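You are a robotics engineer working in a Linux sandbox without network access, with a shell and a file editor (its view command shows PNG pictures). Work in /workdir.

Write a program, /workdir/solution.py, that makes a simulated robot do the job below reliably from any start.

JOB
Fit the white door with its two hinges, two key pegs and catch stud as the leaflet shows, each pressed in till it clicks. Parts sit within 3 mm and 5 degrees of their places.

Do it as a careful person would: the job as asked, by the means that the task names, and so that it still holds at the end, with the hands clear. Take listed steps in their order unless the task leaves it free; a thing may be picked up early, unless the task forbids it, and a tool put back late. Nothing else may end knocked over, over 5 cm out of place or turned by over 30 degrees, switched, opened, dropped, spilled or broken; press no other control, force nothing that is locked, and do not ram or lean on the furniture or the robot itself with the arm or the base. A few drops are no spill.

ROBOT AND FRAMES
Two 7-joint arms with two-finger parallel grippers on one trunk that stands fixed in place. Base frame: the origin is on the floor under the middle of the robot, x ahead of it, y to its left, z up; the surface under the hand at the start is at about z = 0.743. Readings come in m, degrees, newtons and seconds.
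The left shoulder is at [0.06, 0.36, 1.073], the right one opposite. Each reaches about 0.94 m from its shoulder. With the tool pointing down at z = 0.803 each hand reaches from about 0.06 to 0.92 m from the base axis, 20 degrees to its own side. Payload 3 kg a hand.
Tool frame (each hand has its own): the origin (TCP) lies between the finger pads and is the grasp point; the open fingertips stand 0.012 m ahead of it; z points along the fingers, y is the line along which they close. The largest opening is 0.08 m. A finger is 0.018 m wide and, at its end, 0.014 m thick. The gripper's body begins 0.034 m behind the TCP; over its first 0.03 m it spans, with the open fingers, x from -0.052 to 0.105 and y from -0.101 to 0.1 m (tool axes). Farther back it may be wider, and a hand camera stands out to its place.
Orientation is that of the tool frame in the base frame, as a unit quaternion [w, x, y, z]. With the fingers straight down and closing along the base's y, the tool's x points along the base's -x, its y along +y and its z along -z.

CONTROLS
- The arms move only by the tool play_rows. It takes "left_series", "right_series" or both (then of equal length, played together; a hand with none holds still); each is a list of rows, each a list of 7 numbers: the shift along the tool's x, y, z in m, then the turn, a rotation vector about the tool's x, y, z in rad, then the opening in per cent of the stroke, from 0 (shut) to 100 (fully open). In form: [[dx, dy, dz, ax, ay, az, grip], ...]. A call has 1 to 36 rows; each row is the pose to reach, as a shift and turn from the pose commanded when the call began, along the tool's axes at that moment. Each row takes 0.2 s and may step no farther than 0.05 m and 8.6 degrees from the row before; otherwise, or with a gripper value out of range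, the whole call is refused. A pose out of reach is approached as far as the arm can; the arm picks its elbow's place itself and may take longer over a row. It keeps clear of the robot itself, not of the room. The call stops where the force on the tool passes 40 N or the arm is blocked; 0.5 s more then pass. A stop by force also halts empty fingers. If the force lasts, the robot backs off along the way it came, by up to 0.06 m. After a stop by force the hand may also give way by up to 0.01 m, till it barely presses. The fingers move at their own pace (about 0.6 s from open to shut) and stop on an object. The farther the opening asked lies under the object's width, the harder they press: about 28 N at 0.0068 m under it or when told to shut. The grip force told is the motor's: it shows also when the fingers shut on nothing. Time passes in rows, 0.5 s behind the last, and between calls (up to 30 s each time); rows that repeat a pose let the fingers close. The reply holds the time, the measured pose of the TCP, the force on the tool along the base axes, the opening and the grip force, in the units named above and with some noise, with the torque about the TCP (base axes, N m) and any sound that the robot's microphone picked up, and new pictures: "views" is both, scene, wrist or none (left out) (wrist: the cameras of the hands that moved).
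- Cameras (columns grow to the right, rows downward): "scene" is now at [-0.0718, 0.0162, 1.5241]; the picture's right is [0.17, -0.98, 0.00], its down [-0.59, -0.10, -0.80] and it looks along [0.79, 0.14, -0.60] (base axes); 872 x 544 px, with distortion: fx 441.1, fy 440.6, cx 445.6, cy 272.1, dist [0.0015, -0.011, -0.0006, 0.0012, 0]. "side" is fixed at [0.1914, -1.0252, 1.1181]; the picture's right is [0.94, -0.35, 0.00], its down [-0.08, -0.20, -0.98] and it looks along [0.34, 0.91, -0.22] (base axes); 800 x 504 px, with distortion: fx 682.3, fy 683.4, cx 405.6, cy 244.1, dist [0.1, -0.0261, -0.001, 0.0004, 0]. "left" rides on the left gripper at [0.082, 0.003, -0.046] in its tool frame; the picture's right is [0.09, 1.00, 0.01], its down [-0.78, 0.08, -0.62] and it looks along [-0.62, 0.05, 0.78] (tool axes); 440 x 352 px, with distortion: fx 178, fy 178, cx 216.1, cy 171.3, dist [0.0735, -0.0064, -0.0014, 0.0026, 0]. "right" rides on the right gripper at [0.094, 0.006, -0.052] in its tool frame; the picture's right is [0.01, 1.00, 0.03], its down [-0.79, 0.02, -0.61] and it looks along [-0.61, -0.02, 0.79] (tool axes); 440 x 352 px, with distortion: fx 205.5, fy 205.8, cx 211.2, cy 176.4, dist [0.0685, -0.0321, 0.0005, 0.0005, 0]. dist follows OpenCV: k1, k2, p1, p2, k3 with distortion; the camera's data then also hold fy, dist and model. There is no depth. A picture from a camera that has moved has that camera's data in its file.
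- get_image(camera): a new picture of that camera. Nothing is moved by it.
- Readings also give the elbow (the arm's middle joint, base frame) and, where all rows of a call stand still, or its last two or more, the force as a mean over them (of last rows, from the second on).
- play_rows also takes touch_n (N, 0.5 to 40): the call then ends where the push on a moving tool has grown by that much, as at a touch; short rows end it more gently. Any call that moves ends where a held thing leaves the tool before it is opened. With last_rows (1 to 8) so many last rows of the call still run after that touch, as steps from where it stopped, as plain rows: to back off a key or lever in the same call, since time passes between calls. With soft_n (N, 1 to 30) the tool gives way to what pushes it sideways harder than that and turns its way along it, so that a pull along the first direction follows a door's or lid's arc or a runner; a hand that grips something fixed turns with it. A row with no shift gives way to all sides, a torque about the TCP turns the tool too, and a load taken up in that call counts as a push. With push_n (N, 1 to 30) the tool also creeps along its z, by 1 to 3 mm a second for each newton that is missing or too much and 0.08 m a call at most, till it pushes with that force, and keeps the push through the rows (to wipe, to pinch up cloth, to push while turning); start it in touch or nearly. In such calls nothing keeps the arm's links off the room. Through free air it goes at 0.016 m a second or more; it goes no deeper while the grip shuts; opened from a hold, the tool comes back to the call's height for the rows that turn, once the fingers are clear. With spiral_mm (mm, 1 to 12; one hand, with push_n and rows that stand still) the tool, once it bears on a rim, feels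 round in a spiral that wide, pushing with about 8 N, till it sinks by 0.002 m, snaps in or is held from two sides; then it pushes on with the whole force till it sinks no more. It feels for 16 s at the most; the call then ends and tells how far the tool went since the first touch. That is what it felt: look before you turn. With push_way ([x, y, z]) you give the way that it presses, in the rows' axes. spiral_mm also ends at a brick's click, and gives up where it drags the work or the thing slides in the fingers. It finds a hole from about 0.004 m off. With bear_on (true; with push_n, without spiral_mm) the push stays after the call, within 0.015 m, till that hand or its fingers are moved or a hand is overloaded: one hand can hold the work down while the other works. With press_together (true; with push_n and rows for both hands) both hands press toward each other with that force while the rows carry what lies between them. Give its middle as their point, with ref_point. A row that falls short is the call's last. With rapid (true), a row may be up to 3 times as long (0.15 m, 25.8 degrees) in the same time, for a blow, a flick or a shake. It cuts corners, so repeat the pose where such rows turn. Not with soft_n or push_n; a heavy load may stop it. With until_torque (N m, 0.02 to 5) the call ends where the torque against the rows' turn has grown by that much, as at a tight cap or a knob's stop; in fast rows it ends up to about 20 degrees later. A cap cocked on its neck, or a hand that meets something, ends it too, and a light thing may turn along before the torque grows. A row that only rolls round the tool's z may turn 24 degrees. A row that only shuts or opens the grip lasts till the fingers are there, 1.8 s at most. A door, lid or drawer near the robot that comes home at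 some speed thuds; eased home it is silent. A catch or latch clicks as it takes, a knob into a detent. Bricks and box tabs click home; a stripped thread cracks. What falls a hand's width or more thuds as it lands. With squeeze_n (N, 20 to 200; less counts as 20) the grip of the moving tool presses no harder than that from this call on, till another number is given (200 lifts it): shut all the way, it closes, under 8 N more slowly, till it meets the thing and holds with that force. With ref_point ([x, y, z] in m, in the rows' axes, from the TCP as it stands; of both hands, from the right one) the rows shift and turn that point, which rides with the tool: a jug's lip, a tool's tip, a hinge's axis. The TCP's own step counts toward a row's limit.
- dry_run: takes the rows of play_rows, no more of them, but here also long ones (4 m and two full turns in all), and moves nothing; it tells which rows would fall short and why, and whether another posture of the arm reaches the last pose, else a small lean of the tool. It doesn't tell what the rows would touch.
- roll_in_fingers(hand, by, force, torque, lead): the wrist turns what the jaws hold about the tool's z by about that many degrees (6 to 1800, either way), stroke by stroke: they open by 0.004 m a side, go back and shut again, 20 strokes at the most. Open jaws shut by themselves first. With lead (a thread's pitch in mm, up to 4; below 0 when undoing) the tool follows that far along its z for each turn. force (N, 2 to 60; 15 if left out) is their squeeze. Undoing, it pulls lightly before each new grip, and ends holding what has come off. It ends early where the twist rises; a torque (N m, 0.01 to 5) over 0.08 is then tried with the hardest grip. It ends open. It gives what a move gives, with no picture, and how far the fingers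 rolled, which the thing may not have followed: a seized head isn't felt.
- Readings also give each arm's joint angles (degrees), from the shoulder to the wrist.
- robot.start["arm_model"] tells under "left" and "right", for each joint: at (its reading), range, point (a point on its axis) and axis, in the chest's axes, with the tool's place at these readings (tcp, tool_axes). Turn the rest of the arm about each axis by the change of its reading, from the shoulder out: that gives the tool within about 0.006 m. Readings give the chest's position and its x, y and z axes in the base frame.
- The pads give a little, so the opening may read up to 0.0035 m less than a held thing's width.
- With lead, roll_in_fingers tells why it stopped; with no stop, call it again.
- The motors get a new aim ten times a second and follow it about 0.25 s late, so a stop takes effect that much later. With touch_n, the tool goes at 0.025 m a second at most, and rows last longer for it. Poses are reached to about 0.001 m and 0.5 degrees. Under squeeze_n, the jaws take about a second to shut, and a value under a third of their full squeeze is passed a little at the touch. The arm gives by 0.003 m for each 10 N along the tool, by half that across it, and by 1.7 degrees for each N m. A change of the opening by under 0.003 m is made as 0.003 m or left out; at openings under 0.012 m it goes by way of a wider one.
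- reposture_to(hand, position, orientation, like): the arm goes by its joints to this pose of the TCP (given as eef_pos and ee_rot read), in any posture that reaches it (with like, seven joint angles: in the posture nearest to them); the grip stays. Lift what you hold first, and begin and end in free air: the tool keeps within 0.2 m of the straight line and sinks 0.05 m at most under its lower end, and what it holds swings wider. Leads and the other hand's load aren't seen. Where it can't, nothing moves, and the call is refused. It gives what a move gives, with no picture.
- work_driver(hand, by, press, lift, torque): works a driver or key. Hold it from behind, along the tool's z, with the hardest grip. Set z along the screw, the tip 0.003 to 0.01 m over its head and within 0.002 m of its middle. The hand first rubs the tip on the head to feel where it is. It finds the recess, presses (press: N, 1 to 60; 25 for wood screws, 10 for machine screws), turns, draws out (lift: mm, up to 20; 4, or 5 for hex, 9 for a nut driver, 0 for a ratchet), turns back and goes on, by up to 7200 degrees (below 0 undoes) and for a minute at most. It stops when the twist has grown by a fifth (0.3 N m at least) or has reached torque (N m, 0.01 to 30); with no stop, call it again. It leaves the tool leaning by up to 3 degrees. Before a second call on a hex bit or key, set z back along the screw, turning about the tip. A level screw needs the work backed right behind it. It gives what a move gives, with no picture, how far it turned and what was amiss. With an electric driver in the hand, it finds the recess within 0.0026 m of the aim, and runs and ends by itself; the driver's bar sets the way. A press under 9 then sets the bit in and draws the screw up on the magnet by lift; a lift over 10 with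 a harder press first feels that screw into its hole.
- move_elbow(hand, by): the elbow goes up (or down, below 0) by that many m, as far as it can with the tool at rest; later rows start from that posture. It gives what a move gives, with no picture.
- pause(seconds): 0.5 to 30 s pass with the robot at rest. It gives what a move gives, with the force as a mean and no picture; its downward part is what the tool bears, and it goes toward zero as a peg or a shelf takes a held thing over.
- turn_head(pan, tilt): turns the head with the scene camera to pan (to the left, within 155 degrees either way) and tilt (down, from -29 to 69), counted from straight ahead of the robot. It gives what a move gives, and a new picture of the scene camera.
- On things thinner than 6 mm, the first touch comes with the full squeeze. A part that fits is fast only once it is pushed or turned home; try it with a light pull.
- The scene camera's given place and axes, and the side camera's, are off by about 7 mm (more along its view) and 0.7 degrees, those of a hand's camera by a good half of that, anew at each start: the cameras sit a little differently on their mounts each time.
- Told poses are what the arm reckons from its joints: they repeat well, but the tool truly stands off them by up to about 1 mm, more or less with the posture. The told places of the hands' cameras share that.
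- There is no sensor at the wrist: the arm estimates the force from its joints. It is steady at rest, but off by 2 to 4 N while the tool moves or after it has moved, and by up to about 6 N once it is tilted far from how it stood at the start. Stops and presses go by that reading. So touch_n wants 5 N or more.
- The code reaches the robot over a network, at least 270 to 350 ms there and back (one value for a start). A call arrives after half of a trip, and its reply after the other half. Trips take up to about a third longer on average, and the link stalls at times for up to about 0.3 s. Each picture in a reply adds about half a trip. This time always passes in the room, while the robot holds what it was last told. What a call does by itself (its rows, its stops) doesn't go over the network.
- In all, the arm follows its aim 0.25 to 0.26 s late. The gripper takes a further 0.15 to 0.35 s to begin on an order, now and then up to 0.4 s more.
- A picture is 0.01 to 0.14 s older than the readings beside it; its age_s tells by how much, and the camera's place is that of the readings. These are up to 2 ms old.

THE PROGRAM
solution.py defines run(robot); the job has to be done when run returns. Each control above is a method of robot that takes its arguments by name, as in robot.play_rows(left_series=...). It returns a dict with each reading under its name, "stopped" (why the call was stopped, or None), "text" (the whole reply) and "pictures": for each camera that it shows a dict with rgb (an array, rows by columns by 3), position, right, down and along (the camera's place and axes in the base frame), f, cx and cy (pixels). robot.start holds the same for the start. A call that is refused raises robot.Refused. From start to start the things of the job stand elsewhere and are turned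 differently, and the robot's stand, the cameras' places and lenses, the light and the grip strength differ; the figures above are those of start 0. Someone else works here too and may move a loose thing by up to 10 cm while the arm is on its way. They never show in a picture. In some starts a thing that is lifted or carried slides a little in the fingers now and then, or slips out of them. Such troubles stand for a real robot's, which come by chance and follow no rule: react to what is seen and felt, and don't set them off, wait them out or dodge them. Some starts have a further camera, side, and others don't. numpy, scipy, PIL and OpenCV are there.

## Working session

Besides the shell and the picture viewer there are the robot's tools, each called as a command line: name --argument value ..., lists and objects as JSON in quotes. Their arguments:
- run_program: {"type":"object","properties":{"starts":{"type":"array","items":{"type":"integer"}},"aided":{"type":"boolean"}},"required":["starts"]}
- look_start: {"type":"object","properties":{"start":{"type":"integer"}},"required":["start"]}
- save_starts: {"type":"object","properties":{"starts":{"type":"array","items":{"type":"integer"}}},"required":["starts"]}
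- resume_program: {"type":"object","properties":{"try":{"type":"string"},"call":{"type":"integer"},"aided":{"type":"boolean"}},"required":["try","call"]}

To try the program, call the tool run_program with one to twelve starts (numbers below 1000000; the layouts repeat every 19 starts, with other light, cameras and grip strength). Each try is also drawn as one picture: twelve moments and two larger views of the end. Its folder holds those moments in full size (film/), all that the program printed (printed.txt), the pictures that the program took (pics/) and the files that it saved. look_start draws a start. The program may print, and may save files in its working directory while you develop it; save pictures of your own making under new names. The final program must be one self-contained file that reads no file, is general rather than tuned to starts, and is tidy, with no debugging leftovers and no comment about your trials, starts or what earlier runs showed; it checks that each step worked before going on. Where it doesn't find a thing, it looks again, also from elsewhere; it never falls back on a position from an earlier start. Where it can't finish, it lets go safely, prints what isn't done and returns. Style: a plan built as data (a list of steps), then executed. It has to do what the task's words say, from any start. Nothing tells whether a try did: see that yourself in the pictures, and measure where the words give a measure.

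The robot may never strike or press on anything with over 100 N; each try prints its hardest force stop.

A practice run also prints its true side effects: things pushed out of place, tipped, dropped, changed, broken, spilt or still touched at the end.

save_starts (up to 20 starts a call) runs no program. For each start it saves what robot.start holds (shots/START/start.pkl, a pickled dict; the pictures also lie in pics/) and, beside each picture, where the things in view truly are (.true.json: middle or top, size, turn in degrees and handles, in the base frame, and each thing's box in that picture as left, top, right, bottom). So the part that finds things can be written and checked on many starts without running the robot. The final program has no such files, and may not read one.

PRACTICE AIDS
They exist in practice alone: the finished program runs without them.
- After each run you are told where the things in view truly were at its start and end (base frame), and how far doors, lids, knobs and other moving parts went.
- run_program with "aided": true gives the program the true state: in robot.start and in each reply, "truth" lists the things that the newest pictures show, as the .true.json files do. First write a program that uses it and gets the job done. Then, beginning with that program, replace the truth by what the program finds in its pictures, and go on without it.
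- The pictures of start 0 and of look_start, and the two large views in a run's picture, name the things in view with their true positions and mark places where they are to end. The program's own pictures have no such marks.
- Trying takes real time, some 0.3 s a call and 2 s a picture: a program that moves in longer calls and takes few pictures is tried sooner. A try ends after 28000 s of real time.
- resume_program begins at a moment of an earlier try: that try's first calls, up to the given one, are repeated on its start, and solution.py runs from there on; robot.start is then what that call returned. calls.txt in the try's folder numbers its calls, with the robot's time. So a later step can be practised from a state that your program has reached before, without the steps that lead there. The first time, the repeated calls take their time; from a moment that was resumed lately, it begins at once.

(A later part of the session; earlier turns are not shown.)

```bash
cd /workdir && cat src/d_view.py src/e_find.py
```

```text
# ---------------------------------------------------------------- pictures

def told_camera(picture):
    pose = shift(*picture['position'])
    axes = np.transpose([picture['right'], picture['down'], picture['along']])
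    pose[:3, :3] = Rotation.from_matrix(axes).as_matrix()
    return pose


def sample(image, pixels, border=cv2.BORDER_REPLICATE):
    grid = np.asarray(pixels, np.float32)
    flat = grid.reshape(-1, grid.shape[-2], 2)
    return cv2.remap(image, flat, None, cv2.INTER_LINEAR, borderMode=border).reshape(grid.shape[:-1] + image.shape[2:])


class View:
    """A picture with its camera's pose and the boxes of the robot that may hide things in it."""

    def __init__(self, picture, pose, screens=()):
        self.picture, self.pose, self.screens = picture, pose, screens
        self.rgb = np.asarray(picture['rgb'], np.float32)
        self.grey = self.rgb.mean(2)
        self.size = np.array(self.grey.shape[::-1])
        self.focus = np.array([picture['f'], picture.get('fy', picture['f'])])
        self.centre = np.array([picture['cx'], picture['cy']])
        self.dist = np.array(picture.get('dist', np.zeros(5)), float)

    @property
    def eye(self):
        return self.pose[:3, 3]

    def project(self, points):
        local = (np.asarray(points) - self.eye) @ self.pose[:3, :3]
        flat = local[..., :2] / np.maximum(local[..., 2:], 1e-3)
        x, y = flat[..., 0], flat[..., 1]
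        k1, k2, p1, p2, k3 = self.dist
        r2 = x * x + y * y
        near = r2 < 3.3
        r2 = r2 * near
        gain = 1 + r2 * (k1 + r2 * (k2 + r2 * k3)) + 2 * near * (p1 * y + p2 * x)
        return np.stack([x * gain + p2 * r2, y * gain + p1 * r2], -1) * self.focus + self.centre

    def rays(self, pixels):
        flat = ((np.asarray(pixels, float) - self.centre) / self.focus).reshape(-1, 1, 2)
        flat = cv2.undistortPoints(flat, np.eye(3), self.dist).reshape(np.shape(pixels))
        return flat @ self.pose[:3, :2].T + self.pose[:3, 2]

    def on_level(self, pixels, z):
        rays = self.rays(pixels)
        return self.eye + rays * ((z - self.eye[2]) / np.minimum(rays[..., 2:], -1e-3))

    def shows(self, points, boxes=()):
        """Which points are in the picture and not behind the robot or the boxes."""
        pixels = self.project(points)
        seen = ((pixels > 3) & (pixels < self.size - 4)).all(-1)
        for box in (*self.screens, *boxes):
            seen &= ~box.hides(self.eye, points)
        return seen


def level_grid(xs, ys, z, cell):
    x, y = np.meshgrid(np.arange(*xs, cell), np.arange(*ys, cell), indexing='ij')
    return np.stack([x, y, np.full_like(x, z)], -1)


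# ---------------------------------------------------------------- finding the door

def spot_door(view, height):
    """The door's rough pose in the view's frame and how well it matches, for a table at that height."""
    cell = 0.004
    grid = level_grid((0.2, 1.3), (-0.8, 0.8), height + DOOR_TOP, cell)
    white = np.sqrt(sample(view.rgb.min(2), view.project(grid)))
    patch = level_grid((-0.22, 0.221), (-0.28, 0.281), 0, cell)

    def detail(image):
        return cv2.GaussianBlur(image, (0, 0), 1) - cv2.GaussianBlur(image, (0, 0), 4)

    seen, best = detail(white), (-1, None)
    for yaw, scale in itertools.product(range(-36, 37, 2), (0.98, 1.02)):
        local = apply(turn(Z, -yaw), patch) * scale
        drawing = (DOOR.distance(local + MM * Z) < 0).astype(np.float32)
        for x, y, bore in HOLES:
            drawing[length(local[..., :2] - (x, y)) < bore / 2] = 0
        match = cv2.matchTemplate(seen, detail(drawing), cv2.TM_CCOEFF_NORMED)
        i, j = np.unravel_index(match.argmax(), match.shape)
        if match[i, j] > best[0]:
            middle = grid[i, j] - patch[0, 0]
            best = match[i, j], shift(*middle[:2], height) @ turn(Z, yaw)
    return best


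def hole_rim(hole, grow=0.0, count=24):
    angles = np.linspace(0, 2 * np.pi, count, endpoint=False)
    ring = np.stack([np.cos(angles), np.sin(angles), 0 * angles], 1)
    return np.array([hole[0], hole[1], DOOR_TOP]) + ring * (hole[2] / 2 + grow)


def find_holes(view, slack):
    """The door's open holes in the view, as pairs of bench point and pixel."""
    cell = MM
    grid = level_grid((-0.16, 0.16), (-0.24, 0.24), DOOR_TOP, cell)
    flat = sample(view.grey, view.project(grid))
    dark = 1 - flat / np.maximum(cv2.morphologyEx(flat, cv2.MORPH_CLOSE, np.ones((45, 45))), 1)
    shown = [hole for hole in HOLES if view.shows(hole_rim(hole, 0.005)).all()]
    if len(shown) < 2:
        return []
    pattern = np.zeros_like(dark)
    for x, y, bore in shown:
        out = length(grid[..., :2] - (x, y)) - bore / 2
        for zone, sign in (((out < 0) & (out > -0.006), 1), ((out > 0) & (out < 0.004), -1)):
            pattern[zone] += sign / zone.sum()
    pad = int(slack / cell)
    match = cv2.matchTemplate(np.pad(dark, pad), pattern, cv2.TM_CCORR)
    offset = (np.array(np.unravel_index(match.argmax(), match.shape)) - pad) * cell
    pairs = []
    for hole in shown:
        centre = hole_centre(view, hole + np.r_[offset, 0])
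        if centre is not None:
            pairs.append((np.r_[hole[:2], DOOR_TOP], view.project(np.r_[centre, DOOR_TOP])))
    return pairs


def hole_centre(view, hole):
    """Where on the door's top the view shows the middle of a hole that is expected near there."""
    hole, bore = np.array(hole), hole[2]
    for reach in (0.004, 0.003, 0.0025):
        steps = np.linspace(-reach, reach, 33)
        spokes = np.stack([hole_rim(hole, max(s, -hole[2] / 2)) for s in steps], 1)
        shades = sample(view.grey, view.project(spokes))
        inner, outer = shades.min(1), np.median(shades.max(1))
        if np.median(inner) > 0.72 * outer:
            return None
        level = (outer + np.minimum(shades[:, 5], np.median(inner) * 1.3))[:, None] / 2
        past = (shades > level) & (np.arange(33) > shades.argmin(1)[:, None].clip(0, 16))
        k = past.argmax(1).clip(1, 32)
        rows = np.arange(len(k))
        share = ((level[:, 0] - shades[rows, k - 1]) / (shades[rows, k] - shades[rows, k - 1] + 1e-6)).clip(0, 1)
        rim = (spokes[rows, k - 1] + share[:, None] * (spokes[rows, k] - spokes[rows, k - 1]))[:, :2]
        fit = least_squares(lambda h: (length(rim - h[:2] * MM) - h[2] * MM / 2) / MM, hole / MM,
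                            loss='cauchy', f_scale=0.4)
        hole = fit.x * MM
    round_enough = np.quantile(np.abs(fit.fun), 0.85) < 0.6 and abs(hole[2] - bore) < 0.0015 + 0.05 * bore
    return hole[:2] if round_enough else None


def calibrate(views, bench, trust=(4, 0.5), height_doubt=30):
    """Fits the bench's pose and the error of the camera's mounting to the holes in the views.

    Returns both poses, the number of holes used and their misfit in pixels.
    """
    told, before = [told_camera(view.picture) for view in views], [view.pose for view in views]
    values = np.zeros(10)

    def place(values):
        frame, fix = bench @ nudge([*values[:3], 0, 0, values[3]]), nudge(values[4:])
        for view, camera in zip(views, told):
            view.pose = inverse(frame) @ camera @ fix
        return frame, fix

    def misfit(values):
        place(values)
        errors = [(view.project([p for p, _ in pairs]) - [q for _, q in pairs]).ravel() / 0.3
                  for view, pairs in zip(views, found) if pairs]
        return np.concatenate([*errors, values[:4] / (30, 30, height_doubt, 30), values[4:] / np.repeat(trust, 3)])

    for slack in (0.03, 0.006):
        place(values)
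        found = [find_holes(view, slack) for view in views]
        values = least_squares(misfit, values, loss='soft_l1', f_scale=2).x
    errors = misfit(values)[:-10] * 0.3
    for view, was in zip(views, before):
        view.screens = [box.moved(view.pose @ inverse(was)) for box in view.screens]
    return *place(values), len(errors) // 2, np.quantile(np.abs(errors), 0.8) if len(errors) else np.inf


# ---------------------------------------------------------------- finding the fittings

LEAST_SCORE = 0.2
SEEN = 0.18
ON_FLOOR = (10, 10, 0, 0, 0, 25)


def ramp(values, zero, one):
    return np.clip((values - zero) / (one - zero), 0, 1)


def door_white(views):
    """The colour that the door has in these views, scaled to a green of one."""
    points = level_grid((-0.11, 0.11), (-0.19, 0.19), DOOR_TOP, 0.01).reshape(-1, 3)
    colours = np.vstack([sample(view.rgb, view.project(points))[view.shows(points)] for view in views])
    colours = colours[colours.max(1) <= max(240, np.quantile(colours.max(1), 0.1))]
    return np.median((colours + 1) / (colours[:, 1:2] + 1), axis=0)


def read_cues(view, white, covers):
    """Tells for each pixel whether bare table or door is expected there, and how much it looks like each kind."""
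    size = tuple(int(n) for n in view.size)
    pixels = np.stack(np.meshgrid(np.arange(0.5, size[0], 2), np.arange(0.5, size[1], 2)), -1)
    low, high = view.on_level(pixels, 0), view.on_level(pixels, DOOR_TOP)
    door = DOOR.distance(high - 0.005 * Z) < -0.002
    for x, y, bore in HOLES:
        door &= length(high[..., :2] - (x, y)) > bore / 2 + 0.002
    table = ((low[..., 0] > TABLE_FRONT + 0.004) & (low[..., 0] < 0.4) & (np.abs(low[..., 1] + 0.1) < 0.595)
             & ~DOOR.grown(0.002).hides(view.eye, low))
    ground = np.where(door[..., None], high, low)
    bare = view.shows(ground, [box.grown(0.002) for box in (*JIG, *covers)])
    door, table = (cv2.resize((zone & bare).astype(np.uint8), size, interpolation=cv2.INTER_NEAREST) > 0
                   for zone in (door, table))
    colour = cv2.GaussianBlur(view.rgb, (0, 0), 0.6) / white.astype(np.float32) + 6
    red, tone = np.log(colour[..., 0] / colour[..., 1]), np.ones(door.shape, np.float32)
    grey = np.zeros_like(tone)
    for zone in (door, table):
        if zone.sum() > 200:
            level = np.where(zone, colour[..., 1] / np.median(colour[zone, 1]), 1)
            small = np.clip(100 * level[::4, ::4], 0, 255).astype(np.uint8)
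            nearest = ndimage.distance_transform_edt(~zone[::4, ::4], return_distances=False, return_indices=True)
            small = cv2.medianBlur(np.where(zone[::4, ::4], small, cv2.medianBlur(small, 21)[tuple(nearest)]), 25)
            tone[zone] = (100 * level / np.maximum(cv2.resize(small, size), 1))[zone]
    if table.sum() > 200:
        grey = table * ramp(red / min(np.median(red[table]), -0.15), 0.65, 0.25)
    wood, dark = ramp(red, 0.06, 0.22), ramp(tone, 0.75, 0.45)
    other = ramp(red, 0.34, 0.22)
    view.known = (door | table).astype(np.float32)
    view.cues = {PEG: wood,
                 STUD: np.maximum(dark, grey * ramp(tone, 1.0, 0.8)) * (1 - wood),
                 HINGE: np.maximum.reduce([grey, ramp(tone, 1.3, 1.7), dark * (0.5 + 0.5 * door)]) * other}


def outline(view, kind, pose, count=270):
    """Points on the part's outline in the view (in the part's frame), with their outward normals in the picture."""
    corners = np.split(view.project(apply(pose, kind.points)), np.cumsum([len(p) for p in kind.pieces])[:-1])
    shapes = list(zip(range(len(corners)), kind.pieces, corners))
    if kind.creased:
        bar = kind.boxes[0]
        eye = apply(inverse(pose @ bar.pose), view.eye)
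        facing = np.abs(eye) > bar.half + 0.2 * length(eye)
        axis = np.argmax(np.where(facing, np.sign(eye) * pose[2, :3], -2))
        face = np.sign(kind.pieces[0][:, axis] - bar.pose[axis, 3]) == np.sign(eye[axis])
        shapes.append((0, kind.pieces[0][face], corners[0][face]))
    starts, ends, normals, owners, planes = [], [], [], [], []
    for k, piece, pixels in shapes:
        hull = cv2.convexHull(pixels.astype(np.float32), returnPoints=False).ravel()
        sides = pixels[np.roll(hull, -1)] - pixels[hull]
        starts.append(piece[hull])
        ends.append(piece[np.roll(hull, -1)])
        normals.append(sides[:, ::-1] * (1, -1))
        owners.append(np.full(len(hull), k))
        outward = normals[-1] / (length(sides)[:, None] + 1e-9)
        planes.append((k, outward, (outward * pixels[hull]).sum(1)))
    starts, ends, normals, owners = (np.concatenate(x) for x in (starts, ends, normals, owners))
    run = np.cumsum(length(normals))
    marks = np.linspace(0, run[-1], count, endpoint=False)
    side = np.searchsorted(run, marks, side='right')
    share = 1 - (run[side] - marks) / length(normals[side])
    points = starts[side] + share[:, None] * (ends[side] - starts[side])
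    pixels, keep = view.project(apply(pose, points)), np.ones(len(points), bool)
    for k, outward, offsets in planes:
        keep &= (owners[side] == k) | ((pixels @ outward.T - offsets).max(1) > 0.15)
    return points[keep], (normals[side] / length(normals[side])[:, None])[keep]


def trace(view, kind, pose, covers, reach, by_colour):
    """Seeks the part's true outline across the expected one.

    Returns the outline's points and normals, where each was found, how clear its edge is and how well its colours fit.
    """
    points, normals = outline(view, kind, pose)
    toward = view.eye - apply(pose, kind.middle)
    seen = view.shows(apply(pose, points) + 0.02 * toward, covers)
    points, normals = points[seen], normals[seen]
    if len(points) < 8:
        return None
    reach = max(reach * view.focus[0] / length(toward), 1.5)
    steps = 0.5 * np.arange(-int(2 * reach) - 6, int(2 * reach) + 7)
    lines = view.project(apply(pose, points))[:, None] + steps[:, None] * normals[:, None]
    along = normals[:, None, ::-1] * (1, -1)
    colours = np.log(np.mean([sample(view.rgb, lines + k * along) for k in (-1, 0, 1)], axis=0) + 60)
    edge = length(ndimage.gaussian_filter1d(colours, 1.2, axis=1, order=1)) / 0.03
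    known = sample(view.known, lines)
    cue = (sample(view.cues[kind].astype(np.float32), lines) - 0.5) * known
    contrast = ndimage.correlate1d(cue, [1] * 6 + [0] + [-1] * 6, axis=1, mode='nearest') / 6
    merit = np.tanh(edge / 3) * (1 + 0.6 * contrast) + by_colour * contrast
    merit *= np.exp(-0.5 * (steps / reach) ** 2) * (np.abs(steps) <= reach)
    rows, k = np.arange(len(points)), merit.argmax(1).clip(2, len(steps) - 3)
    k += np.stack([edge[rows, k + n] for n in (-1, 0, 1)]).argmax(0) - 1
    before, peak, after = (edge[rows, k + n] for n in (-1, 0, 1))
    finer = np.clip((after - before) / (2 * np.maximum(2 * peak - before - after, 1e-6)), -1, 1)
    found = lines[rows, k] + 0.5 * finer[:, None] * normals
    return points, normals, found, np.tanh(peak), contrast[:, len(steps) // 2], seen.mean()


def fit_part(views, part, covers, freedom, frame=None, reaches=(6, 4, 2.5, 1.5)):
    """Moves the part till its outline matches the views.

    `freedom` tells how far (mm, degrees) it may go along and about the axes of `frame`.
    """
    frame = shift(*part.middle) if frame is None else frame
    freedom, local = np.array(freedom, float), inverse(frame) @ part.pose
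    free, values = np.flatnonzero(freedom), np.zeros(6)

    def misfit(values):
        pose = frame @ nudge(values) @ local
        return np.concatenate([((view.project(apply(pose, t[0])) - t[2]) * t[1]).sum(1) for view, t in traces])

    for reach in reaches:
        pose = frame @ nudge(values) @ local
        traces = [(view, trace(view, part.kind, pose, covers, reach * MM, 0.2 * max(reach - 2, 0))) for view in views]
        traces = [(view, t) for view, t in traces if t]
        if not traces:
            return Part(part.kind, part.pose, part.rest, 0.0)
        clear = np.concatenate([t[3] for _, t in traces])
        errors = misfit(values)
        slopes = np.stack([(misfit(values + 0.1 * np.eye(6)[k]) - errors) / 0.1 for k in free], 1)
        change, prior = np.zeros(len(free)), 1 / freedom[free] ** 2
        for scale in (1, 0.6, 0.4, 0.3):
            weights = clear / (1 + ((errors + slopes @ change) / (scale * reach)) ** 2)
            change = -np.linalg.solve((slopes.T * weights) @ slopes + np.diag(prior),
                                      (slopes.T * weights) @ errors + prior * values[free])
        values[free] += change
    on_edge = np.mean(clear * np.exp(-0.5 * (misfit(values) / 0.6) ** 2))
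    in_colour = np.concatenate([t[4] for _, t in traces]).mean()
    amount = min(1.0, sum(t[5] for _, t in traces) / 0.6)
    return Part(part.kind, frame @ nudge(values) @ local, part.rest, amount * (on_edge + in_colour) / 2)


def likely_places(views, kind, xs, ys, count):
    """The resting parts that best explain the colours seen within these bounds."""
    cell, pad = 0.002, 0.06
    grid = level_grid((xs[0] - pad, xs[1] + pad), (ys[0] - pad, ys[1] + pad), 0, cell)
    grid[DOOR.distance(grid + MM * Z) < 0, 2] = (PANEL_TOP + DOOR_TOP) / 2
    places = []
    for rest, pose in enumerate(kind.rests):
        standing = abs(pose[2, 2]) > 0.9
        total, weight = 0, 0.7
        for height in (0.1, 0.5, 0.8) if standing else (0.55,):
            points = grid + height * apply(pose, kind.points)[:, 2].max() * Z
            for view in views:
                pixels = view.project(points)
                known = sample(view.known, pixels, cv2.BORDER_CONSTANT)
                total, weight = total + known * sample(view.cues[kind].astype(np.float32), pixels), weight + known
        yaws, matches = range(0, 360, 30 if standing else 10), []
        for yaw in yaws:
            shape = np.zeros((61, 61), np.uint8)
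            for piece in kind.pieces[:1] if standing and kind is HINGE else kind.pieces:
                corners = (apply(turn(Z, yaw) @ pose, piece)[:, 1::-1] + pad) / cell
                cv2.fillConvexPoly(shape, cv2.convexHull((16 * corners).astype(np.int32)), 1, shift=4)
            ring = cv2.dilate(shape, np.ones((7, 7))) - shape
            stencil = (shape / shape.sum() - 0.7 * ring / ring.sum()).astype(np.float32)
            matches.append(cv2.matchTemplate(total / weight, stencil, cv2.TM_CCORR))
        best, best_yaw = np.max(matches, axis=0), np.argmax(matches, axis=0)
        peaks = np.argwhere((best == ndimage.maximum_filter(best, 9)) & (best > 0.15))
        for i, j in sorted(peaks, key=lambda ij: -best[tuple(ij)])[:count]:
            x, y = grid[i, j, :2] + pad
            flips = (0, 180) if not standing else (0, 60, 120, 180, 240, 300) if kind is HINGE else (0,)
            places += [Part(kind, kind.resting(x, y, yaws[best_yaw[i, j]] + flip, rest), rest) for flip in flips]
    return places


def overlap(a, b):
    """Whether two parts would have to share their room."""
    cores = [np.vstack([apply(box.pose, np.outer((-0.6, 0, 0.6), Z * box.half)) for box in part.boxes()])
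             for part in (a, b)]
    return min(clearance(cores[0][None], b.boxes())[0], clearance(cores[1][None], a.boxes())[0]) < -MM


def find_parts(views, kinds, xs, ys, covers, count=4):
    """The resting parts of these kinds within the bounds, the clearest first."""
    fits = []
    for kind in kinds:
        for guess in likely_places(views, kind, xs, ys, count):
            near = sorted((view for view in views if view.shows(guess.middle)),
                          key=lambda view: length(view.eye - guess.middle))
            fits.append(fit_part(near[:4], guess, covers, (10, 10, 1, 0, 0, 25)))
    parts = []
    for part in sorted(fits, key=lambda part: -part.score):
        if part.score > LEAST_SCORE and not any(overlap(part, other) for other in parts):
            parts.append(part)
    return parts


def find_leaflet(views):
    """The pose of the middle of the leaflet's lower edge."""
    board = turn(Y, LEAFLET_LEAN)
    rim = [((0, y, 0), -Z) for y in np.linspace(-0.2, 0.2, 21)]
    rim += [((0, 0.21 * side, z), side * Y) for z in np.linspace(0.01, 0.2, 8) for side in (-1, 1)]
    points, outward = (np.array(x, float) for x in zip(*rim))
    whites = [np.log(view.rgb.min(2) + 30) for view in views]

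    def merit(guesses, width):
        poses = np.array([shift(x, y) @ turn(Z, yaw) @ board for x, y, yaw in guesses])
        inside, outside = (apply(poses, points + s * width * outward) for s in (-1, 1))
        total = 0
        for view, white in zip(views, whites):
            seen = view.shows(apply(poses, points), [DOOR.grown(0.002)]) & ~DOOR.hides(view.eye, outside)
            step = sample(white, view.project(inside)) - sample(white, view.project(outside))
            total = total + (seen * np.clip(step, -0.5, 0.5)).sum(1)
        return total

    best = np.array([0.23, 0, 0])
    for counts, steps in (((11, 5, 6), (0.01, 0.04, 3)), ((2, 5, 2), (0.004, 0.008, 1)), ((2, 2, 2), (0.001, 0.003, 0.3))):
        guesses = best + np.array(list(itertools.product(*(range(-n, n + 1) for n in counts)))) * steps
        best = guesses[merit(guesses, 0.002 + steps[0]).argmax()]
    return shift(*best[:2]) @ turn(Z, best[2])
```

```bash
cd /workdir && cat src/f_cell.py src/g_grips.py
```

```text
# ---------------------------------------------------------------- the work cell

class Cell:
    """The robot's latest readings and what is known about the things on the bench."""

    def __init__(self, robot):
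        self.robot, self.state = robot, robot.start
        self.arms = {name: Arm(self, name) for name in ('left', 'right')}
        self.leaflet = LEAFLET.grown(np.array([0.02, 0.15, 0])).moved(shift(0.16))
        self.unseen = [WORK_AREA]
        self.loose, self.fitted, self.mishaps = [], [], []
        self.seats = {}
        self.clicked = False

    def call(self, control, **arguments):
        try:
            self.state = getattr(self.robot, control)(**arguments)
        except self.robot.Refused as refusal:
            raise Trouble(f'{control} was refused: {refusal}') from refusal
        self.clicked |= bool(re.search(r'heard:.*(snap|click)', self.state['text']))
        return self.state

    def fixtures(self):
        return [TABLE, PANELS, *RAILS, *JIG, *ROOM, *self.covers()]

    def obstacles(self, without=None):
        parts = [box for part in self.loose + self.fitted if part is not without for box in part.boxes()]
        return [TABLE, PANELS, *RAILS, *JIG, *ROOM, self.leaflet, *self.unseen, *parts]

    def covers(self):
        """What stays put and may hide a loose part."""
        return [self.leaflet, *(box for part in self.fitted for box in part.boxes())]

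    def best_arm(self, reaches, part):
        """The arm and the reach that are best for working on the part."""
        found = [(arm, reach) for arm in self.arms.values()
                 for reach in arm.feasible(reaches, self.obstacles(part), SNUG, 5)]
        if not found:
            raise Trouble(f'neither hand gets at the {part.kind.name}')
        return min(found, key=lambda pair: pair[0].effort(pair[1]))

    def study(self, arm, view):
        read_cues(view, arm.white, self.covers())
        return view


def find_door(cell):
    """Takes the arms out of the head's view and finds the door roughly."""
    for arm in cell.arms.values():
        arm.move(shift(0.36, 0.35 * arm.side - 0.05, 1.1) @ DOWN, pace=0.04)
        arm.home = arm.joints
    pan = cell.state['head pan, tilt'][0]
    for swing, tilt in ((0, 42), (-15, 36), (15, 48)):
        picture = cell.call('turn_head', pan=pan + swing, tilt=tilt)['pictures']['scene']
        view = View(picture, told_camera(picture))
        match, bench = spot_door(view, TABLE_HEIGHT)
        if match > 0.4:
            for arm in cell.arms.values():
                arm.bench = calibrate([view], bench, (7, 0.7), 8)[0]
            return
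    raise Trouble('the door is not to be seen')


def measure_door(cell, name):
    """Measures the door, and how the camera sits, with one hand: by the holes and by a touch."""
    arm = cell.arms[name]
    sights = [(0, 0, 0.3, 0, -10), (-0.03, 0, 0.17, 0, -10), (0.03, 0.05, 0.22, -70, 0),
              (-0.03, 0, 0.17, -150, 0), (-0.02, 0, 0.18, 60, 0), (0.06, 0.07, 0.2, 0, 10)]
    views = []
    for swing in (0, 25):
        views += [arm.look(np.array([x, y * arm.side, DOOR_TOP]), distance, yaw * arm.side + swing, tilt)
                  for x, y, distance, yaw, tilt in sights]
        bench, _, count, misfit = calibrate(views, arm.bench)
        if count >= 20 and misfit < 0.5:
            break
    else:
        raise Trouble(f"the {name} camera does not make out the door's holes")
    arm.bench, arm.white = bench, door_white(views)
    arm.move(opening=0)
    spots = [shift(x, y * arm.side, DOOR_TOP + FINGERTIP) @ DOWN for x, y in ((-0.1, 0.06), (-0.1, 0.15))]
    reach = arm.choose([Reach(k, from_above(spot), 0) for k, spot in enumerate(spots)], ROOM, 0)
    arm.travel(reach.posture)
    if not arm.lower(reach.way[1], 0.007, 0.007):
        raise Trouble('the door is not felt where it is seen')
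    arm.move(wait=6, push_n=TOUCH)
    rise = arm.pose[2, 3] - reach.way[1][2, 3]
    arm.move(reach.way[0])
    arm.move(opening=STROKE)
    if abs(rise) < 0.005:
        arm.bench, arm.lens_fix = calibrate(views, bench @ shift(z=rise), height_doubt=0.15)[:2]
    if arm.other.white is None:
        arm.other.bench = arm.bench
    note('measured', name, count, misfit, rise, arm.bench[:3, 3])


def survey(cell):
    """Looks the whole bench over for the fittings that are still loose."""
    sights = [(-0.06, 0.06, 0, -15), (0.12, 0.08, 0, 0), (0, 0.3, -50, -15),
              (-0.08, 0.3, 0, -15), (0.1, 0.3, 0, -15), (0, 0.3, 50, -15)]
    views = {}
    for arm in cell.arms.values():
        arm.move(opening=STROKE)
        views[arm] = [arm.look(np.array([x, y * arm.side, 0]), 0.26, yaw * arm.side, tilt) for x, y, yaw, tilt in sights]
    every = [view for some in views.values() for view in some]
    cell.leaflet = LEAFLET.moved(find_leaflet(every))
    for arm, some in views.items():
        for view in some:
            cell.study(arm, view)
    found = find_parts(every, list(COUNTS), (-0.21, 0.3), (-0.5, 0.5), cell.covers() + JIG + RAILS, 6)
    cell.loose = []
    for kind, count in COUNTS.items():
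        missing = count - sum(part.kind is kind for part in cell.fitted)
        cell.loose += [part for part in found if part.kind is kind][:missing]
    cell.unseen = []
    note('views', views, cell)
    note('survey', found[:9])


# ---------------------------------------------------------------- grips, and how to get from one to the next

@dataclass(eq=False)
class Grip:
    """The tool's pose in a part's frame, and the part's width between the pads."""
    tool: np.ndarray
    width: float
    cost: float = 0.0
    inserts: bool = False
    usual: bool = False


@dataclass(eq=False)
class Carry:
    """One leg of a part's way into the door."""
    arm: Arm
    grip: Grip
    place: Part


def pads_at(x, z, slant, flip, roll=0.0):
    """The tool with its pads' middle at (x, z) mm; it comes from a part's free end at a slant of 0, from +x at 90."""
    return shift(x * MM, 0, z * MM) @ turn(Z, roll) @ turn(Y, slant) @ DOWN @ turn(Z, flip) @ shift(z=-PAD_MIDDLE)


def off_floor(kind, tool, height=FLOOR_GAP):
    """The tool, drawn back between its pads till the fingertips clear what the part lies on."""
    tips = np.vstack([box.corners() for box in finger_boxes(0.024)[::3]])
    up = X - tool[:3, 1] * tool[0, 1]
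    rise = max(0, height - apply(kind.rests[0] @ tool, tips)[:, 2].min())
    return shift(*up * rise / up[0]) @ tool


def grips_across(kind, x, z, width, slants, rolls, cost, usual):
    """Grips across a lying part at (x, z) mm, as far as the pads get a good hold there."""
    grips = []
    for flip, slant, roll, high in itertools.product((0, 180), slants, rolls, (0,) if kind is HINGE else (0, 3.5)):
        tool = off_floor(kind, pads_at(x, z, slant, flip, roll), FLOOR_GAP + high * MM)
        tipped = angle_between((kind.rests[0] @ tool)[:3, 2], -Z)
        if apply(inverse(tool), [x * MM, 0, z * MM])[2] < FINGERTIP - 0.002 and (tipped > 25 or not high):
            grips.append(Grip(tool, width * MM, cost + tipped / 200 + abs(roll) / 15 + high / 5,
                              usual=slant in usual and not roll and not high))
    return grips


def round_grips(kind, firm, others):
    """Grips on a turned part: across it at the given (station, width) pairs, or from end to end."""
    grips = [Grip(off_floor(kind, pads_at(0, firm[0], slant, flip)), firm[1] * MM, 0, True)
             for flip in (0, 180) for slant in (30, 40)]
    for k, (z, width) in enumerate(others):
        grips += grips_across(kind, 0, z, width, (45, 53, 62, 75, 90, 105, 118, 127, 135), (-18, -10, 0, 10, 18),
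                              0.6 if k else 0, () if k else (75, 90, 105))
    for flip, swing, aside in itertools.product((0, 180), range(-45, 46, 15), (-4, 0, 4)):
        tool = shift(0, aside * MM) @ pads_at(0, kind.tall / MM / 2, 90, flip + 90, swing)
        grips.append(Grip(off_floor(kind, tool), kind.tall, 1.0 + abs(swing) / 200 + abs(aside) / 15))
    return grips


def hinge_grips():
    """Grips on the arm or a dowel of a lying hinge, and from above on the arm of one that stands."""
    grips = [grip for z, usual in ((42, ()), (57, (72, 102)), (72, (57, 72, 87)))
             for grip in grips_across(HINGE, 8, z, 17, range(57, 148, 15), (0,), 0, usual)]
    for flip, side, swing in itertools.product((90, 270), (-1, 1), (0, 15, 28)):
        tool = shift(-8 * MM, 27 * MM * side, 7 * MM) @ turn(Y, 12) @ pads_at(0, 0, 90, flip, swing * side)
        grips.append(Grip(off_floor(HINGE, tool), 13 * MM, 1.8 + swing / 200))
    for flip, slant, (roll, width) in itertools.product((0, 180), (-40, -28, -15, 0, 15, 28, 40), ((0, 17), (90, 15))):
        grips.append(Grip(pads_at(8, 64, slant, flip, roll), width * MM, abs(slant) / 100 + roll / 450, True))
    return grips


GRIPS = {STUD: round_grips(STUD, (20, 16), [(17, 16), (33, 10.5), (1, 6.7)]),
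         PEG: round_grips(PEG, (29.5, 13), [(31, 13), (49, 21), (10, 18), (1, 9.7)]),
         HINGE: hinge_grips()}


def free_places(cell, part):
    """Where the part may be set down to be gripped anew."""
    kind = part.kind
    spots = [(0, y, yaw, 0) for y in (-0.089, 0.089) for yaw in range(0, 360, 45)]
    if kind is HINGE:
        spots += [(x, y, yaw, 1) for x in (-0.035, 0.02) for y in (-0.095, 0.095) for yaw in range(0, 360, 30)]
        spots += [(x, 0.32, yaw, 0) for x in (-0.08, 0.02) for yaw in range(0, 360, 45)]
    else:
        spots += [(-0.1, y, yaw, 0) for y in (-0.12, -0.06, 0.06, 0.12) for yaw in (-20, 0, 20)]
    others = [box for other in cell.loose + cell.fitted if other is not part for box in other.boxes()]
    places = [Part(kind, kind.resting(*spot), spot[3]) for spot in spots]
    return [place for place in places if clearance(place.skin()[None], others)[0] > 0.02]


def ways_to_take(part, grip):
    """Reaches for the grip, also cramped ones and ones askew, after which the closing fingers turn the part."""
    tool, points, reaches = part.pose @ grip.tool, apply(part.pose, part.kind.points), []
    for skew in (0, -12, 12) if grip.inserts or grip.width > 0.03 else (0, -12, 12, -25, 25, -38, 38):
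        pose = shift(*tool[:3, 3]) @ turn(Z, skew) @ shift(*-tool[:3, 3]) @ tool
        if HAND_BODY[0].moved(pose).distance(points).min() > 0.003:
            reaches += [Reach(2 * grip.cost + cost + abs(skew) / 9, from_above(pose),
                              grip.width + 2 * play + 0.03 * abs(np.tan(np.radians(skew))), (part, grip))
                        for play, cost in ((0.007, 0), (0.0035, 0.8), (0.002, 2.2))]
    return reaches


def ways_to_put(place, grip, spins=(0,)):
    return [Reach(grip.cost, from_above(place.pose @ turn(Z, spin) @ grip.tool),
                  min(grip.width + 0.02, STROKE), (place, grip)) for spin in spins]


def entry_depth(kind, grip):
    """How far the part can go into its hole before the fingers come down on the door."""
    tips = np.vstack([box.corners() for box in finger_boxes(grip.width)])
    return min(kind.sunk, apply(grip.tool, tips)[:, 2].min() - FLOOR_GAP)


def ways_to_insert(seat, grip):
    reaches = ways_to_put(seat, grip, (0,) if seat.kind is HINGE else range(0, 360, 15))
    short = shift(z=seat.kind.sunk - entry_depth(seat.kind, grip))
    return [replace(reach, way=[reach.way[0], short @ reach.way[1]]) for reach in reaches]


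def ways_to_shove(cell, part):
    """Reaches that push a part along with shut fingers, to where it has more room or lies nearer."""
    points = np.vstack([apply(part.pose, part.kind.points), part.boxes()[0].skin(0.005)])
    floor, top = points[:, 2].min(), points[:, 2].max()
    walls = [box for box in cell.obstacles(part) if box.corners()[:, 2].max() > floor + 0.003]
    tools, costs = [], []
    for yaw, tilt, high in itertools.product(range(0, 360, 15), (0, 20, 36, 45), (0, 0.3, 0.55)):
        tool = attitude(yaw, tilt)
        tools.append(shift(z=floor + FLOOR_GAP + high * (top - floor) - apply(tool, FINGER_SKINS[0])[:, 2].min()) @ tool)
        costs.append(tilt / 100 + 3 * high)

    def stretch(point):
        return max(0.8, min(length((point - arm.shoulder)[:2]) for arm in cell.arms.values()))

    reaches = []
    for bearing in range(0, 360, 15):
        way = turn(Z, bearing)[:3, 0]
        behind = part.middle + way * (((points - part.middle) @ way).min() - 0.016)
        starts = shift(*behind[:2]) @ np.array(tools)
        clear = np.flatnonzero(np.minimum(*Arm.hand_room(starts, 0, part.boxes() + walls)) > MM)
        for far in (0.02, 0.045, 0.075):
            room = clearance(points + np.linspace(0, far, 9)[:, None, None] * way, walls, cap=0.02)
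            end = part.middle + far * way
            cost = 100 * (stretch(end) - stretch(part.middle) + room[0] - room[-1]) + 5 * far
            if room.min() > min(room[0], 0) - MM and end[0] > TABLE_FRONT + 0.07 and cost < 0.4:
                steps = [shift(*share * (far + 0.005) * way) for share in (0.3, 0.65, 1)]
                reaches += [Reach(cost + costs[k], from_above(starts[k]) + [step @ starts[k] for step in steps], 0,
                                  shift(*far * way)) for k in clear]
    return reaches


def cheapest_chain(links, start, goal):
    """The cheapest chain of nodes from the start to the goal, over links (node, node, cost) that go both ways."""
    best = {start: (0.0, [start])}
    for _ in range(8):
        for a, b, cost in links:
            for here, there in ((a, b), (b, a)):
                if here in best and best[here][0] + cost < best.get(there, (np.inf,))[0]:
                    best[there] = best[here][0] + cost, best[here][1] + [there]
    return best.get(goal, (np.inf, []))


def plan_carries(cell, part, seat):
    """The cost and the legs of the best way of a part into its seat."""
    boxes, places, links = cell.obstacles(part), free_places(cell, part), []
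    inserting = [grip for grip in GRIPS[part.kind] if grip.inserts]
    usual = [grip for grip in GRIPS[part.kind] if grip.usual]
    ways = [reach for grip in GRIPS[part.kind] for reach in ways_to_take(part, grip)]
    for arm in cell.arms.values():
        takes = arm.feasible(ways, boxes, SNUG, 24)
        takes += arm.feasible([reach for grip in inserting for reach in ways_to_take(part, grip)[:2]], boxes, SNUG)
        grips = dict.fromkeys([reach.note[1] for reach in takes] + inserting + usual)
        puts = [reach for place in places for grip in grips for reach in ways_to_put(place, grip)]
        puts += [reach for grip in inserting for reach in ways_to_insert(seat, grip)]
        for reach in takes + arm.feasible(puts, boxes, SNUG):
            place, grip = reach.note
            links.append((place, (arm, grip), 1 + reach.cost + 0.7 * cell.mishaps.count((arm, grip))))
    cost, chain = cheapest_chain(links, part, seat)
    return cost, [Carry(*hold, place) for hold, place in zip(chain[1::2], chain[2::2])]
```

```bash
cd /workdir && cat src/h_skills.py src/i_main.py dev/dbg.py dev/build.sh dev/ed.py dev/res.sh
```

```text
# ---------------------------------------------------------------- handling a part

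IN_HOLE = {STUD: 2.5 * MM, PEG: 2.5 * MM, HINGE: 6 * MM}


def tool_yaw(pose):
    return heading(pose[:3, 1]) - 90


def inspect(cell, arm, part, yaw):
    """Looks at a loose part from close by and corrects its pose; returns the view."""
    arm.move(opening=STROKE)
    view = cell.study(arm, arm.look(part.middle, 0.1 + 0.9 * part.kind.tall, yaw, 10 * (part.rest == 1), 15))
    covers = cell.covers() + JIG + RAILS
    seen = fit_part([view], part, covers, ON_FLOOR)
    x, y = part.middle[:2]
    for found in find_parts([view], [part.kind], (x - 0.05, x + 0.05), (y - 0.05, y + 0.05), covers, 2):
        if found.score > seen.score + 0.1 and not any(overlap(found, p) for p in cell.loose if p is not part):
            seen = found
    note('look', arm, part, seen)
    if seen.score < SEEN:
        cell.loose.remove(part)
        raise Trouble(f'the {part.kind.name} is not where it was')
    part.pose, part.rest = seen.pose, seen.rest
    return view


def approach(cell, arm, grip, part):
    """Brings the hand over a loose part and makes sure that it still lies there; returns the reach for it."""
    covers = cell.covers() + JIG + RAILS
    for again in range(3):
        before = replace(part)
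        view = inspect(cell, arm, part, tool_yaw(part.pose @ grip.tool))
        reach = arm.choose(ways_to_take(part, grip), cell.obstacles(part), SNUG)
        arm.move(opening=reach.opening + 0.014)
        arm.travel(reach.posture)
        close = cell.study(arm, arm.snap())
        seen = fit_part([close], part, covers, ON_FLOOR)
        note('hover', arm, part, seen)
        if seen.score > SEEN and strayed(part, seen) < 0.004:
            change = fit_part([view, close], part, covers, ON_FLOOR, reaches=(2.5, 1.5)).pose @ inverse(part.pose)
            part.pose = change @ part.pose
            return replace(reach, way=from_above(change @ reach.way[1]))
        if again and strayed(part, before) < 0.002:
            return reach
    raise Trouble(f'the {part.kind.name} does not keep still')


def take(cell, arm, grip, part):
    """Grips a loose part and lifts it."""
    reach = approach(cell, arm, grip, part)
    above, goal = reach.way
    arm.move(above, reach.opening, wait=3)
    if arm.lower(goal, 0.004, 0):
        if arm.pose[2, 3] > goal[2, 3] + 0.0025:
            raise Trouble(f'the fingers met something beside the {part.kind.name}')
        arm.move(shift(z=FLOOR_GAP) @ arm.pose)
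    arm.shut(grip.width)
    note('shut', arm, grip.width)
    if not max(grip.width - 0.0055, 0.003) < arm.reading('width') < grip.width + 0.002:
        arm.move(opening=reach.opening, wait=2)
        raise Trouble(f'the {part.kind.name} is not squarely between the fingers')
    cell.loose.remove(part)
    arm.load = Part(part.kind, inverse(grip.tool))
    arm.move(above, pace=0.008)
    check_load(cell, arm)


def check_load(cell, arm):
    """Looks at how the part sits in the fingers."""
    view = cell.study(arm, arm.snap(-0.0015))
    held = Part(arm.load.kind, arm.pose @ arm.load.pose)
    seen = fit_part([view], held, [], (4, 1, 4, 1, 10, 1), arm.pose)
    note('held', arm, held, seen, view)
    if arm.reading('width') < 0.003:
        raise Trouble(f'the {arm.load.kind.name} has slipped out')


def set_down(cell, arm, grip, place):
    """Sets the held part down and lets go of it, slowly, so that it neither rolls nor topples."""
    reach = arm.choose(ways_to_put(place, grip), cell.obstacles(), SNUG)
    arm.travel(reach.posture)
    check_load(cell, arm)
    above, goal = from_above(place.pose @ inverse(arm.load.pose))
    arm.lower(goal, 0.006, 0.004)
    note('down', arm, goal)
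    arm.move(opening=arm.reading('width') + 0.004, wait=4)
    arm.load = None
    cell.loose.append(place)
    arm.move(opening=reach.opening, wait=2)
    arm.move(above, pace=0.008)


def shove(cell, part):
    """Pushes a part that cannot be gripped as it lies to a better place."""
    arm, reach = cell.best_arm(ways_to_shove(cell, part), part)
    before = replace(part)
    inspect(cell, arm, part, tool_yaw(reach.way[0]))
    if strayed(part, before) > 0.003:
        return
    arm.move(opening=0)
    arm.travel(reach.posture)
    if arm.lower(reach.way[1], 0.004, 0):
        arm.move(shift(z=FLOOR_GAP) @ arm.pose)
    arm.move(reach.way[-1] @ inverse(reach.way[1]) @ arm.pose, pace=0.0025, touch_n=TOUCH + 2)
    note('shoved', arm, reach.way[-1])
    arm.move(shift(z=HOVER) @ arm.pose, pace=0.004)
    part.pose = reach.note @ part.pose
    inspect(cell, arm, part, tool_yaw(reach.way[0]))


def aim(cell, arm, grip, seat, hole):
    """Measures the hole anew, from about where the hand will be, for the door has some play in its jig."""
    yaw = tool_yaw(arm.choose(ways_to_insert(seat, grip), cell.fixtures(), SNUG).way[0])
    arm.move(opening=STROKE)
    for swing in (0, 40):
        view = arm.look(np.array([hole[0] * MM, hole[1] * MM, DOOR_TOP]), 0.15, yaw + swing, -10)
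        centre = hole_centre(view, np.array(hole) * MM)
        if centre is not None:
            note('hole', arm.name, (centre / MM - hole[:2]).round(1))
            seat.pose = seat.kind.seat(centre / MM)
            return


def press(cell, arm, lowest):
    """Presses down, harder and harder, till a click is heard or the tool has sunk to the lowest height."""
    for force in (12, 18, 24, 30, 30):
        if not cell.clicked and arm.pose[2, 3] > lowest:
            arm.push(force, 7)
            note('push', arm, force)
    if not cell.clicked and arm.pose[2, 3] > lowest:
        arm.move(shift(z=-0.012) @ arm.pose, pace=0.4 * MM, touch_n=34)
        note('push', arm, 34)


def insert(cell, arm, grip, seat):
    """Brings the held part into its hole, pushes it as far as the fingers can go, and lets go."""
    kind = seat.kind
    reach = arm.choose(ways_to_insert(seat, grip), cell.obstacles(), SNUG)
    arm.travel(reach.posture)
    check_load(cell, arm)
    goal = reach.way[1] @ inverse(arm.load.pose @ grip.tool)
    entry = entry_depth(kind, grip)

    def depth():
        return entry + goal[2, 3] - arm.pose[2, 3]

    cell.clicked = False
    arm.move(shift(z=entry + 0.012) @ goal, pace=0.006, touch_n=TOUCH)
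    touched = arm.lower(goal, entry + 0.003, 0.004 * (entry == kind.sunk))
    note('entered', arm, goal, depth())
    if depth() < -0.004 or (entry == kind.sunk and not touched):
        raise Trouble(f'the {kind.name} does not meet the door where it should')
    if depth() < IN_HOLE[kind]:
        arm.push(10, 6)
        note('rim', arm, goal, depth())
    if depth() < IN_HOLE[kind] and not cell.clicked:
        arm.push(12, 10, slant=0, spiral_mm=5)
        note('spiral', arm, goal, depth())
    if depth() < IN_HOLE[kind] and not cell.clicked:
        raise Trouble(f'the {kind.name} does not go into its hole')
    press(cell, arm, goal[2, 3] + (-0.005 if entry == kind.sunk else 0.003))
    note('inserted', arm, goal, depth())
    arm.move(opening=reach.opening, wait=3)
    arm.load = None
    cell.fitted.append(seat)
    arm.move(shift(z=HOVER) @ arm.pose, pace=0.008)


def press_home(cell, seat):
    """Presses on the top of a part that stands in its hole, with a fingertip, till it clicks."""
    top = apply(seat.pose, [8 * MM * (seat.kind is HINGE), 0, seat.kind.tall])
    reaches = [Reach(abs(tilt) / 10, from_above(shift(*top) @ attitude(yaw, tilt) @ shift(0, -0.005, -FINGERTIP)), 0)
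               for yaw in range(0, 360, 30) for tilt in (0, 12, 24, 36)]
    arm, reach = cell.best_arm(reaches, seat)
    arm.move(opening=0)
    arm.travel(reach.posture)
    touched = arm.lower(reach.way[1], 0.012, 0.004)
    note('top', arm, reach.way[1])
    if touched:
        press(cell, arm, reach.way[1][2, 3] - 0.004)
    else:
        cell.fitted.remove(seat)
    note('top', arm, reach.way[1])
    arm.move(reach.way[0], pace=0.008)
    if not cell.clicked:
        raise Trouble(f'the {seat.kind.name} has not clicked home')


def fit(cell, kind, hole):
    """Fits one part of that kind into the hole."""
    seat = cell.seats.setdefault(hole, Part(kind, kind.seat(hole)))
    for _ in range(4):
        if seat in cell.fitted:
            break
        if cell.unseen:
            survey(cell)
        plans = [(*plan_carries(cell, part, seat), part) for part in cell.loose if part.kind is kind]
        if not plans:
            raise Trouble(f'no loose {kind.name} is to be seen')
        _, carries, part = min(plans, key=lambda plan: plan[0])
        note('plan', carries)
        if not carries:
            shove(cell, part)
        for carry in carries:
            cell.mishaps.append((carry.arm, carry.grip))
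            if carry.place is seat:
                aim(cell, carry.arm, carry.grip, seat, hole)
            take(cell, carry.arm, carry.grip, part)
            part = carry.place
            (insert if part is seat else set_down)(cell, carry.arm, carry.grip, part)
            cell.mishaps.pop()
    if seat not in cell.fitted:
        raise Trouble(f'the {kind.name} cannot be gripped')
    if not cell.clicked:
        press_home(cell, seat)
    note('RESULT', cell, seat)


def let_go(cell):
    """Takes the hands up from the work and sets down what they hold."""
    for arm in cell.arms.values():
        if arm.load and arm.reading('width') < 0.003:
            arm.load = None
        if arm.pose[2, 3] < 0.12:
            arm.move(shift(z=HOVER) @ arm.pose, pace=0.008)
        if arm.load:
            grip = Grip(inverse(arm.load.pose), arm.reading('width'))
            reaches = [reach for place in free_places(cell, arm.load) for reach in ways_to_put(place, grip)]
            set_down(cell, arm, grip, arm.choose(reaches, cell.obstacles(), SNUG).note[0])
    cell.unseen = [WORK_AREA]


def withdraw(cell):
    if any(arm.load for arm in cell.arms.values()):
        let_go(cell)
    for arm in cell.arms.values():
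        arm.park()


# ---------------------------------------------------------------- the plan

PLAN = [
    ('find the door', find_door),
    ('measure the door with the right hand', measure_door, 'right'),
    ('measure the door with the left hand', measure_door, 'left'),
    ('find the fittings', survey),
    ('fit the catch stud', fit, STUD, STUD_HOLE),
    ('fit the far key peg', fit, PEG, PEG_HOLES[0]),
    ('fit the near key peg', fit, PEG, PEG_HOLES[1]),
    ('fit the right hinge', fit, HINGE, CUP_HOLES[0]),
    ('fit the left hinge', fit, HINGE, CUP_HOLES[1]),
    ('take the hands away', withdraw),
]
ATTEMPTS = 6


def attempt(cell, title, action, arguments):
    """Does one step, beginning it anew after trouble; tells whether it got done."""
    for again in range(ATTEMPTS):
        try:
            if again:
                let_go(cell)
            action(cell, *arguments)
            return True
        except Trouble as trouble:
            print(f'{title}: {trouble}')
    return False


def run(robot):
    cell = Cell(robot)
    for k, (title, action, *arguments) in enumerate(PLAN):
        if not attempt(cell, title, action, arguments):
            attempt(cell, 'take the hands away', withdraw, [])
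            print('Not done:', ', '.join(step[0] for step in PLAN[k:] if step[1] is not withdraw))
            return
    print('Done: all five fittings have clicked home.')


# ======== development only ========
import pickle, time
np.set_printoptions(suppress=True, precision=4, linewidth=200)
_LOG=[]; _SV=[]; _TR=[]; _CELL=[]; _N=[0]
def _brief(r):
    keys=('clock','left_','right_','chest','head pan','left joints','right joints','stops so far')
    t=' | '.join(l for l in r['text'].split('\n') if not l.startswith(keys))
    return t.replace('the force on the tool changed by as much as was asked','touch').split('; the commanded')[0]
def _truth(arm,part):
    t=[x for x in arm.cell.state.get('truth',[]) if x['name']==part.kind.name]
    if not t: return ''
    x=min(t,key=lambda x:length(apply(inverse(arm.bench),x['centre'])-part.middle))
    return f"true{((apply(inverse(arm.bench@part.pose),x['centre'])-part.kind.middle)/MM).round(1)} dtilt {x['tilt']-angle_between(part.pose[:3,2],Z):.0f}"
def _gs(g):
    t=g.tool; p=apply(t,[0,0,PAD_MIDDLE])/MM
    return f"w{g.width/MM:.0f}z{p[2]:.0f}a{np.degrees(np.arctan2(-t[0,2],-t[2,2])):.0f}/{np.degrees(np.arcsin(t[1,2])):.0f}"
def _s(x):
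    if isinstance(x,Part): return f"{x.kind.name[-4:].strip()}{x.rest}({x.middle[0]/MM:.0f},{x.middle[1]/MM:.0f},{heading(x.pose[:3,0] if abs(x.pose[2,2])>0.9 else -x.pose[:3,2]):.0f})"+(f"{x.score:.2f}" if x.score else '')
    if isinstance(x,Carry): return f"{x.arm.name[0]}:{_gs(x.grip)}->{_s(x.place)}"
    if isinstance(x,list): return ' '.join(_s(y) for y in x)
    if isinstance(x,(float,np.floating)): return f'{x:.4g}'
    return str(x)
def _rel(a,b):
    d=inverse(a.pose)@b.pose
    return f"d{((apply(d,a.kind.middle)-a.kind.middle)/MM).round(1)} r{np.degrees(rotvec(d)).round(1)}"
def note(tag,*a):
    head=f'{_N[0]:4d} {tag}'
    if tag=='views':
        c=a[1]; arm=c.arms['left']
        _SV.append(dict(views=[(v.picture,v.pose,[(b.pose,b.half) for b in v.screens],k.white) for k,vs in a[0].items() for v in vs],fitted=[(p.kind.name,p.pose) for p in c.fitted],bench=arm.bench,truth=list({(t['name'],tuple(t['centre'])):t for tt in _TR[-12:] for t in tt}.values())))
    elif tag=='RESULT':
        c,seat=a; arm=max(c.arms.values(),key=lambda x:np.abs(x.joints-x.home).max()); v=arm.snap()
        _LOG.append((f'done{_N[0]}',v.picture,v.pose,[(b.pose,b.half) for b in v.screens],arm.white,seat.kind.name,seat.pose,seat.pose,arm.pose,arm.bench,c.state.get('truth')))
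        print(head,seat.kind.name,c.clicked,_truth(arm,seat))
    elif tag in('hover','held','look'):
        arm,p,q=a[:3]; print(head,arm.name[0],_s(q),_rel(p,q),_truth(arm,p),'w',arm.reading('width'))
        v=arm.cell._last; _LOG.append((f'{tag}{_N[0]}',v.picture,v.pose,[(b.pose,b.half) for b in v.screens],arm.white,p.kind.name,p.pose,q.pose,arm.pose,arm.bench,arm.cell.state.get('truth')))
    elif a and isinstance(a[0],Arm):
        arm=a[0]; rest=[((arm.pose[:3,3]-x[:3,3])/MM).round(1) if isinstance(x,np.ndarray) and x.shape==(4,4) else x for x in a[1:]]
        print(head,arm.name[0],*[_s(x) for x in rest],'F',arm.force.round(0),'w',arm.reading('width'),_brief(arm.cell.state))
    else: print(head,*[_s(x) for x in a])
_call,_study,_run=Cell.call,Cell.study,run
def _c(self,control,**k):
    _N[0]+=1; r=_call(self,control,**k); b=_brief(r)
    if k.get('views'): _TR.append(r.get('truth',[]))
    if ('heard' in b or r['stopped']) and not k.get('push_n') and not (k.get('touch_n') and b.endswith('touch') and 'heard' not in b): print(f'{_N[0]:4d} !!',control,b)
    return r
def _st(self,arm,view):
    self._last=view; return _study(self,arm,view)
Cell.call,Cell.study=_c,_st
def run(robot):
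    t=time.process_time()
    try: _run(robot)
    finally:
        pickle.dump(_LOG,open('log.pkl','wb')); pickle.dump(_SV,open('sv.pkl','wb')); print('cpu',round(time.process_time()-t))
#!/bin/bash
cd /workdir
cat src/[a-i]_*.py dev/dbg.py > dev/core.py
# the printed text goes to a file, so that the run's reply stays short
(cat dev/core.py; cat <<'X'
import builtins as _b
_f=open('notes.txt','w')
def print(*a):
    _b.print(*a,file=_f,flush=True)
    if str(a[0]).startswith(('Not done','Done')): _b.print(*a)
X
) > solution.py
def sub(path,old,new):
    path='/workdir/'+path
    s=open(path).read(); assert s.count(old)==1,(path,old,s.count(old)); open(path,'w').write(s.replace(old,new))
def between(path,a,b,new):
    path='/workdir/'+path
    s=open(path).read(); i=s.index(a); j=s.index(b,i) if b else len(s); open(path,'w').write(s[:i]+new+s[j:])
#!/bin/bash
for d in /workdir/runs/$1*; do echo "== $(basename $d)"; grep -E "${2:-!!|RESULT|^[a-zA-Z]}" $d/notes.txt | cut -c1-200; done
```

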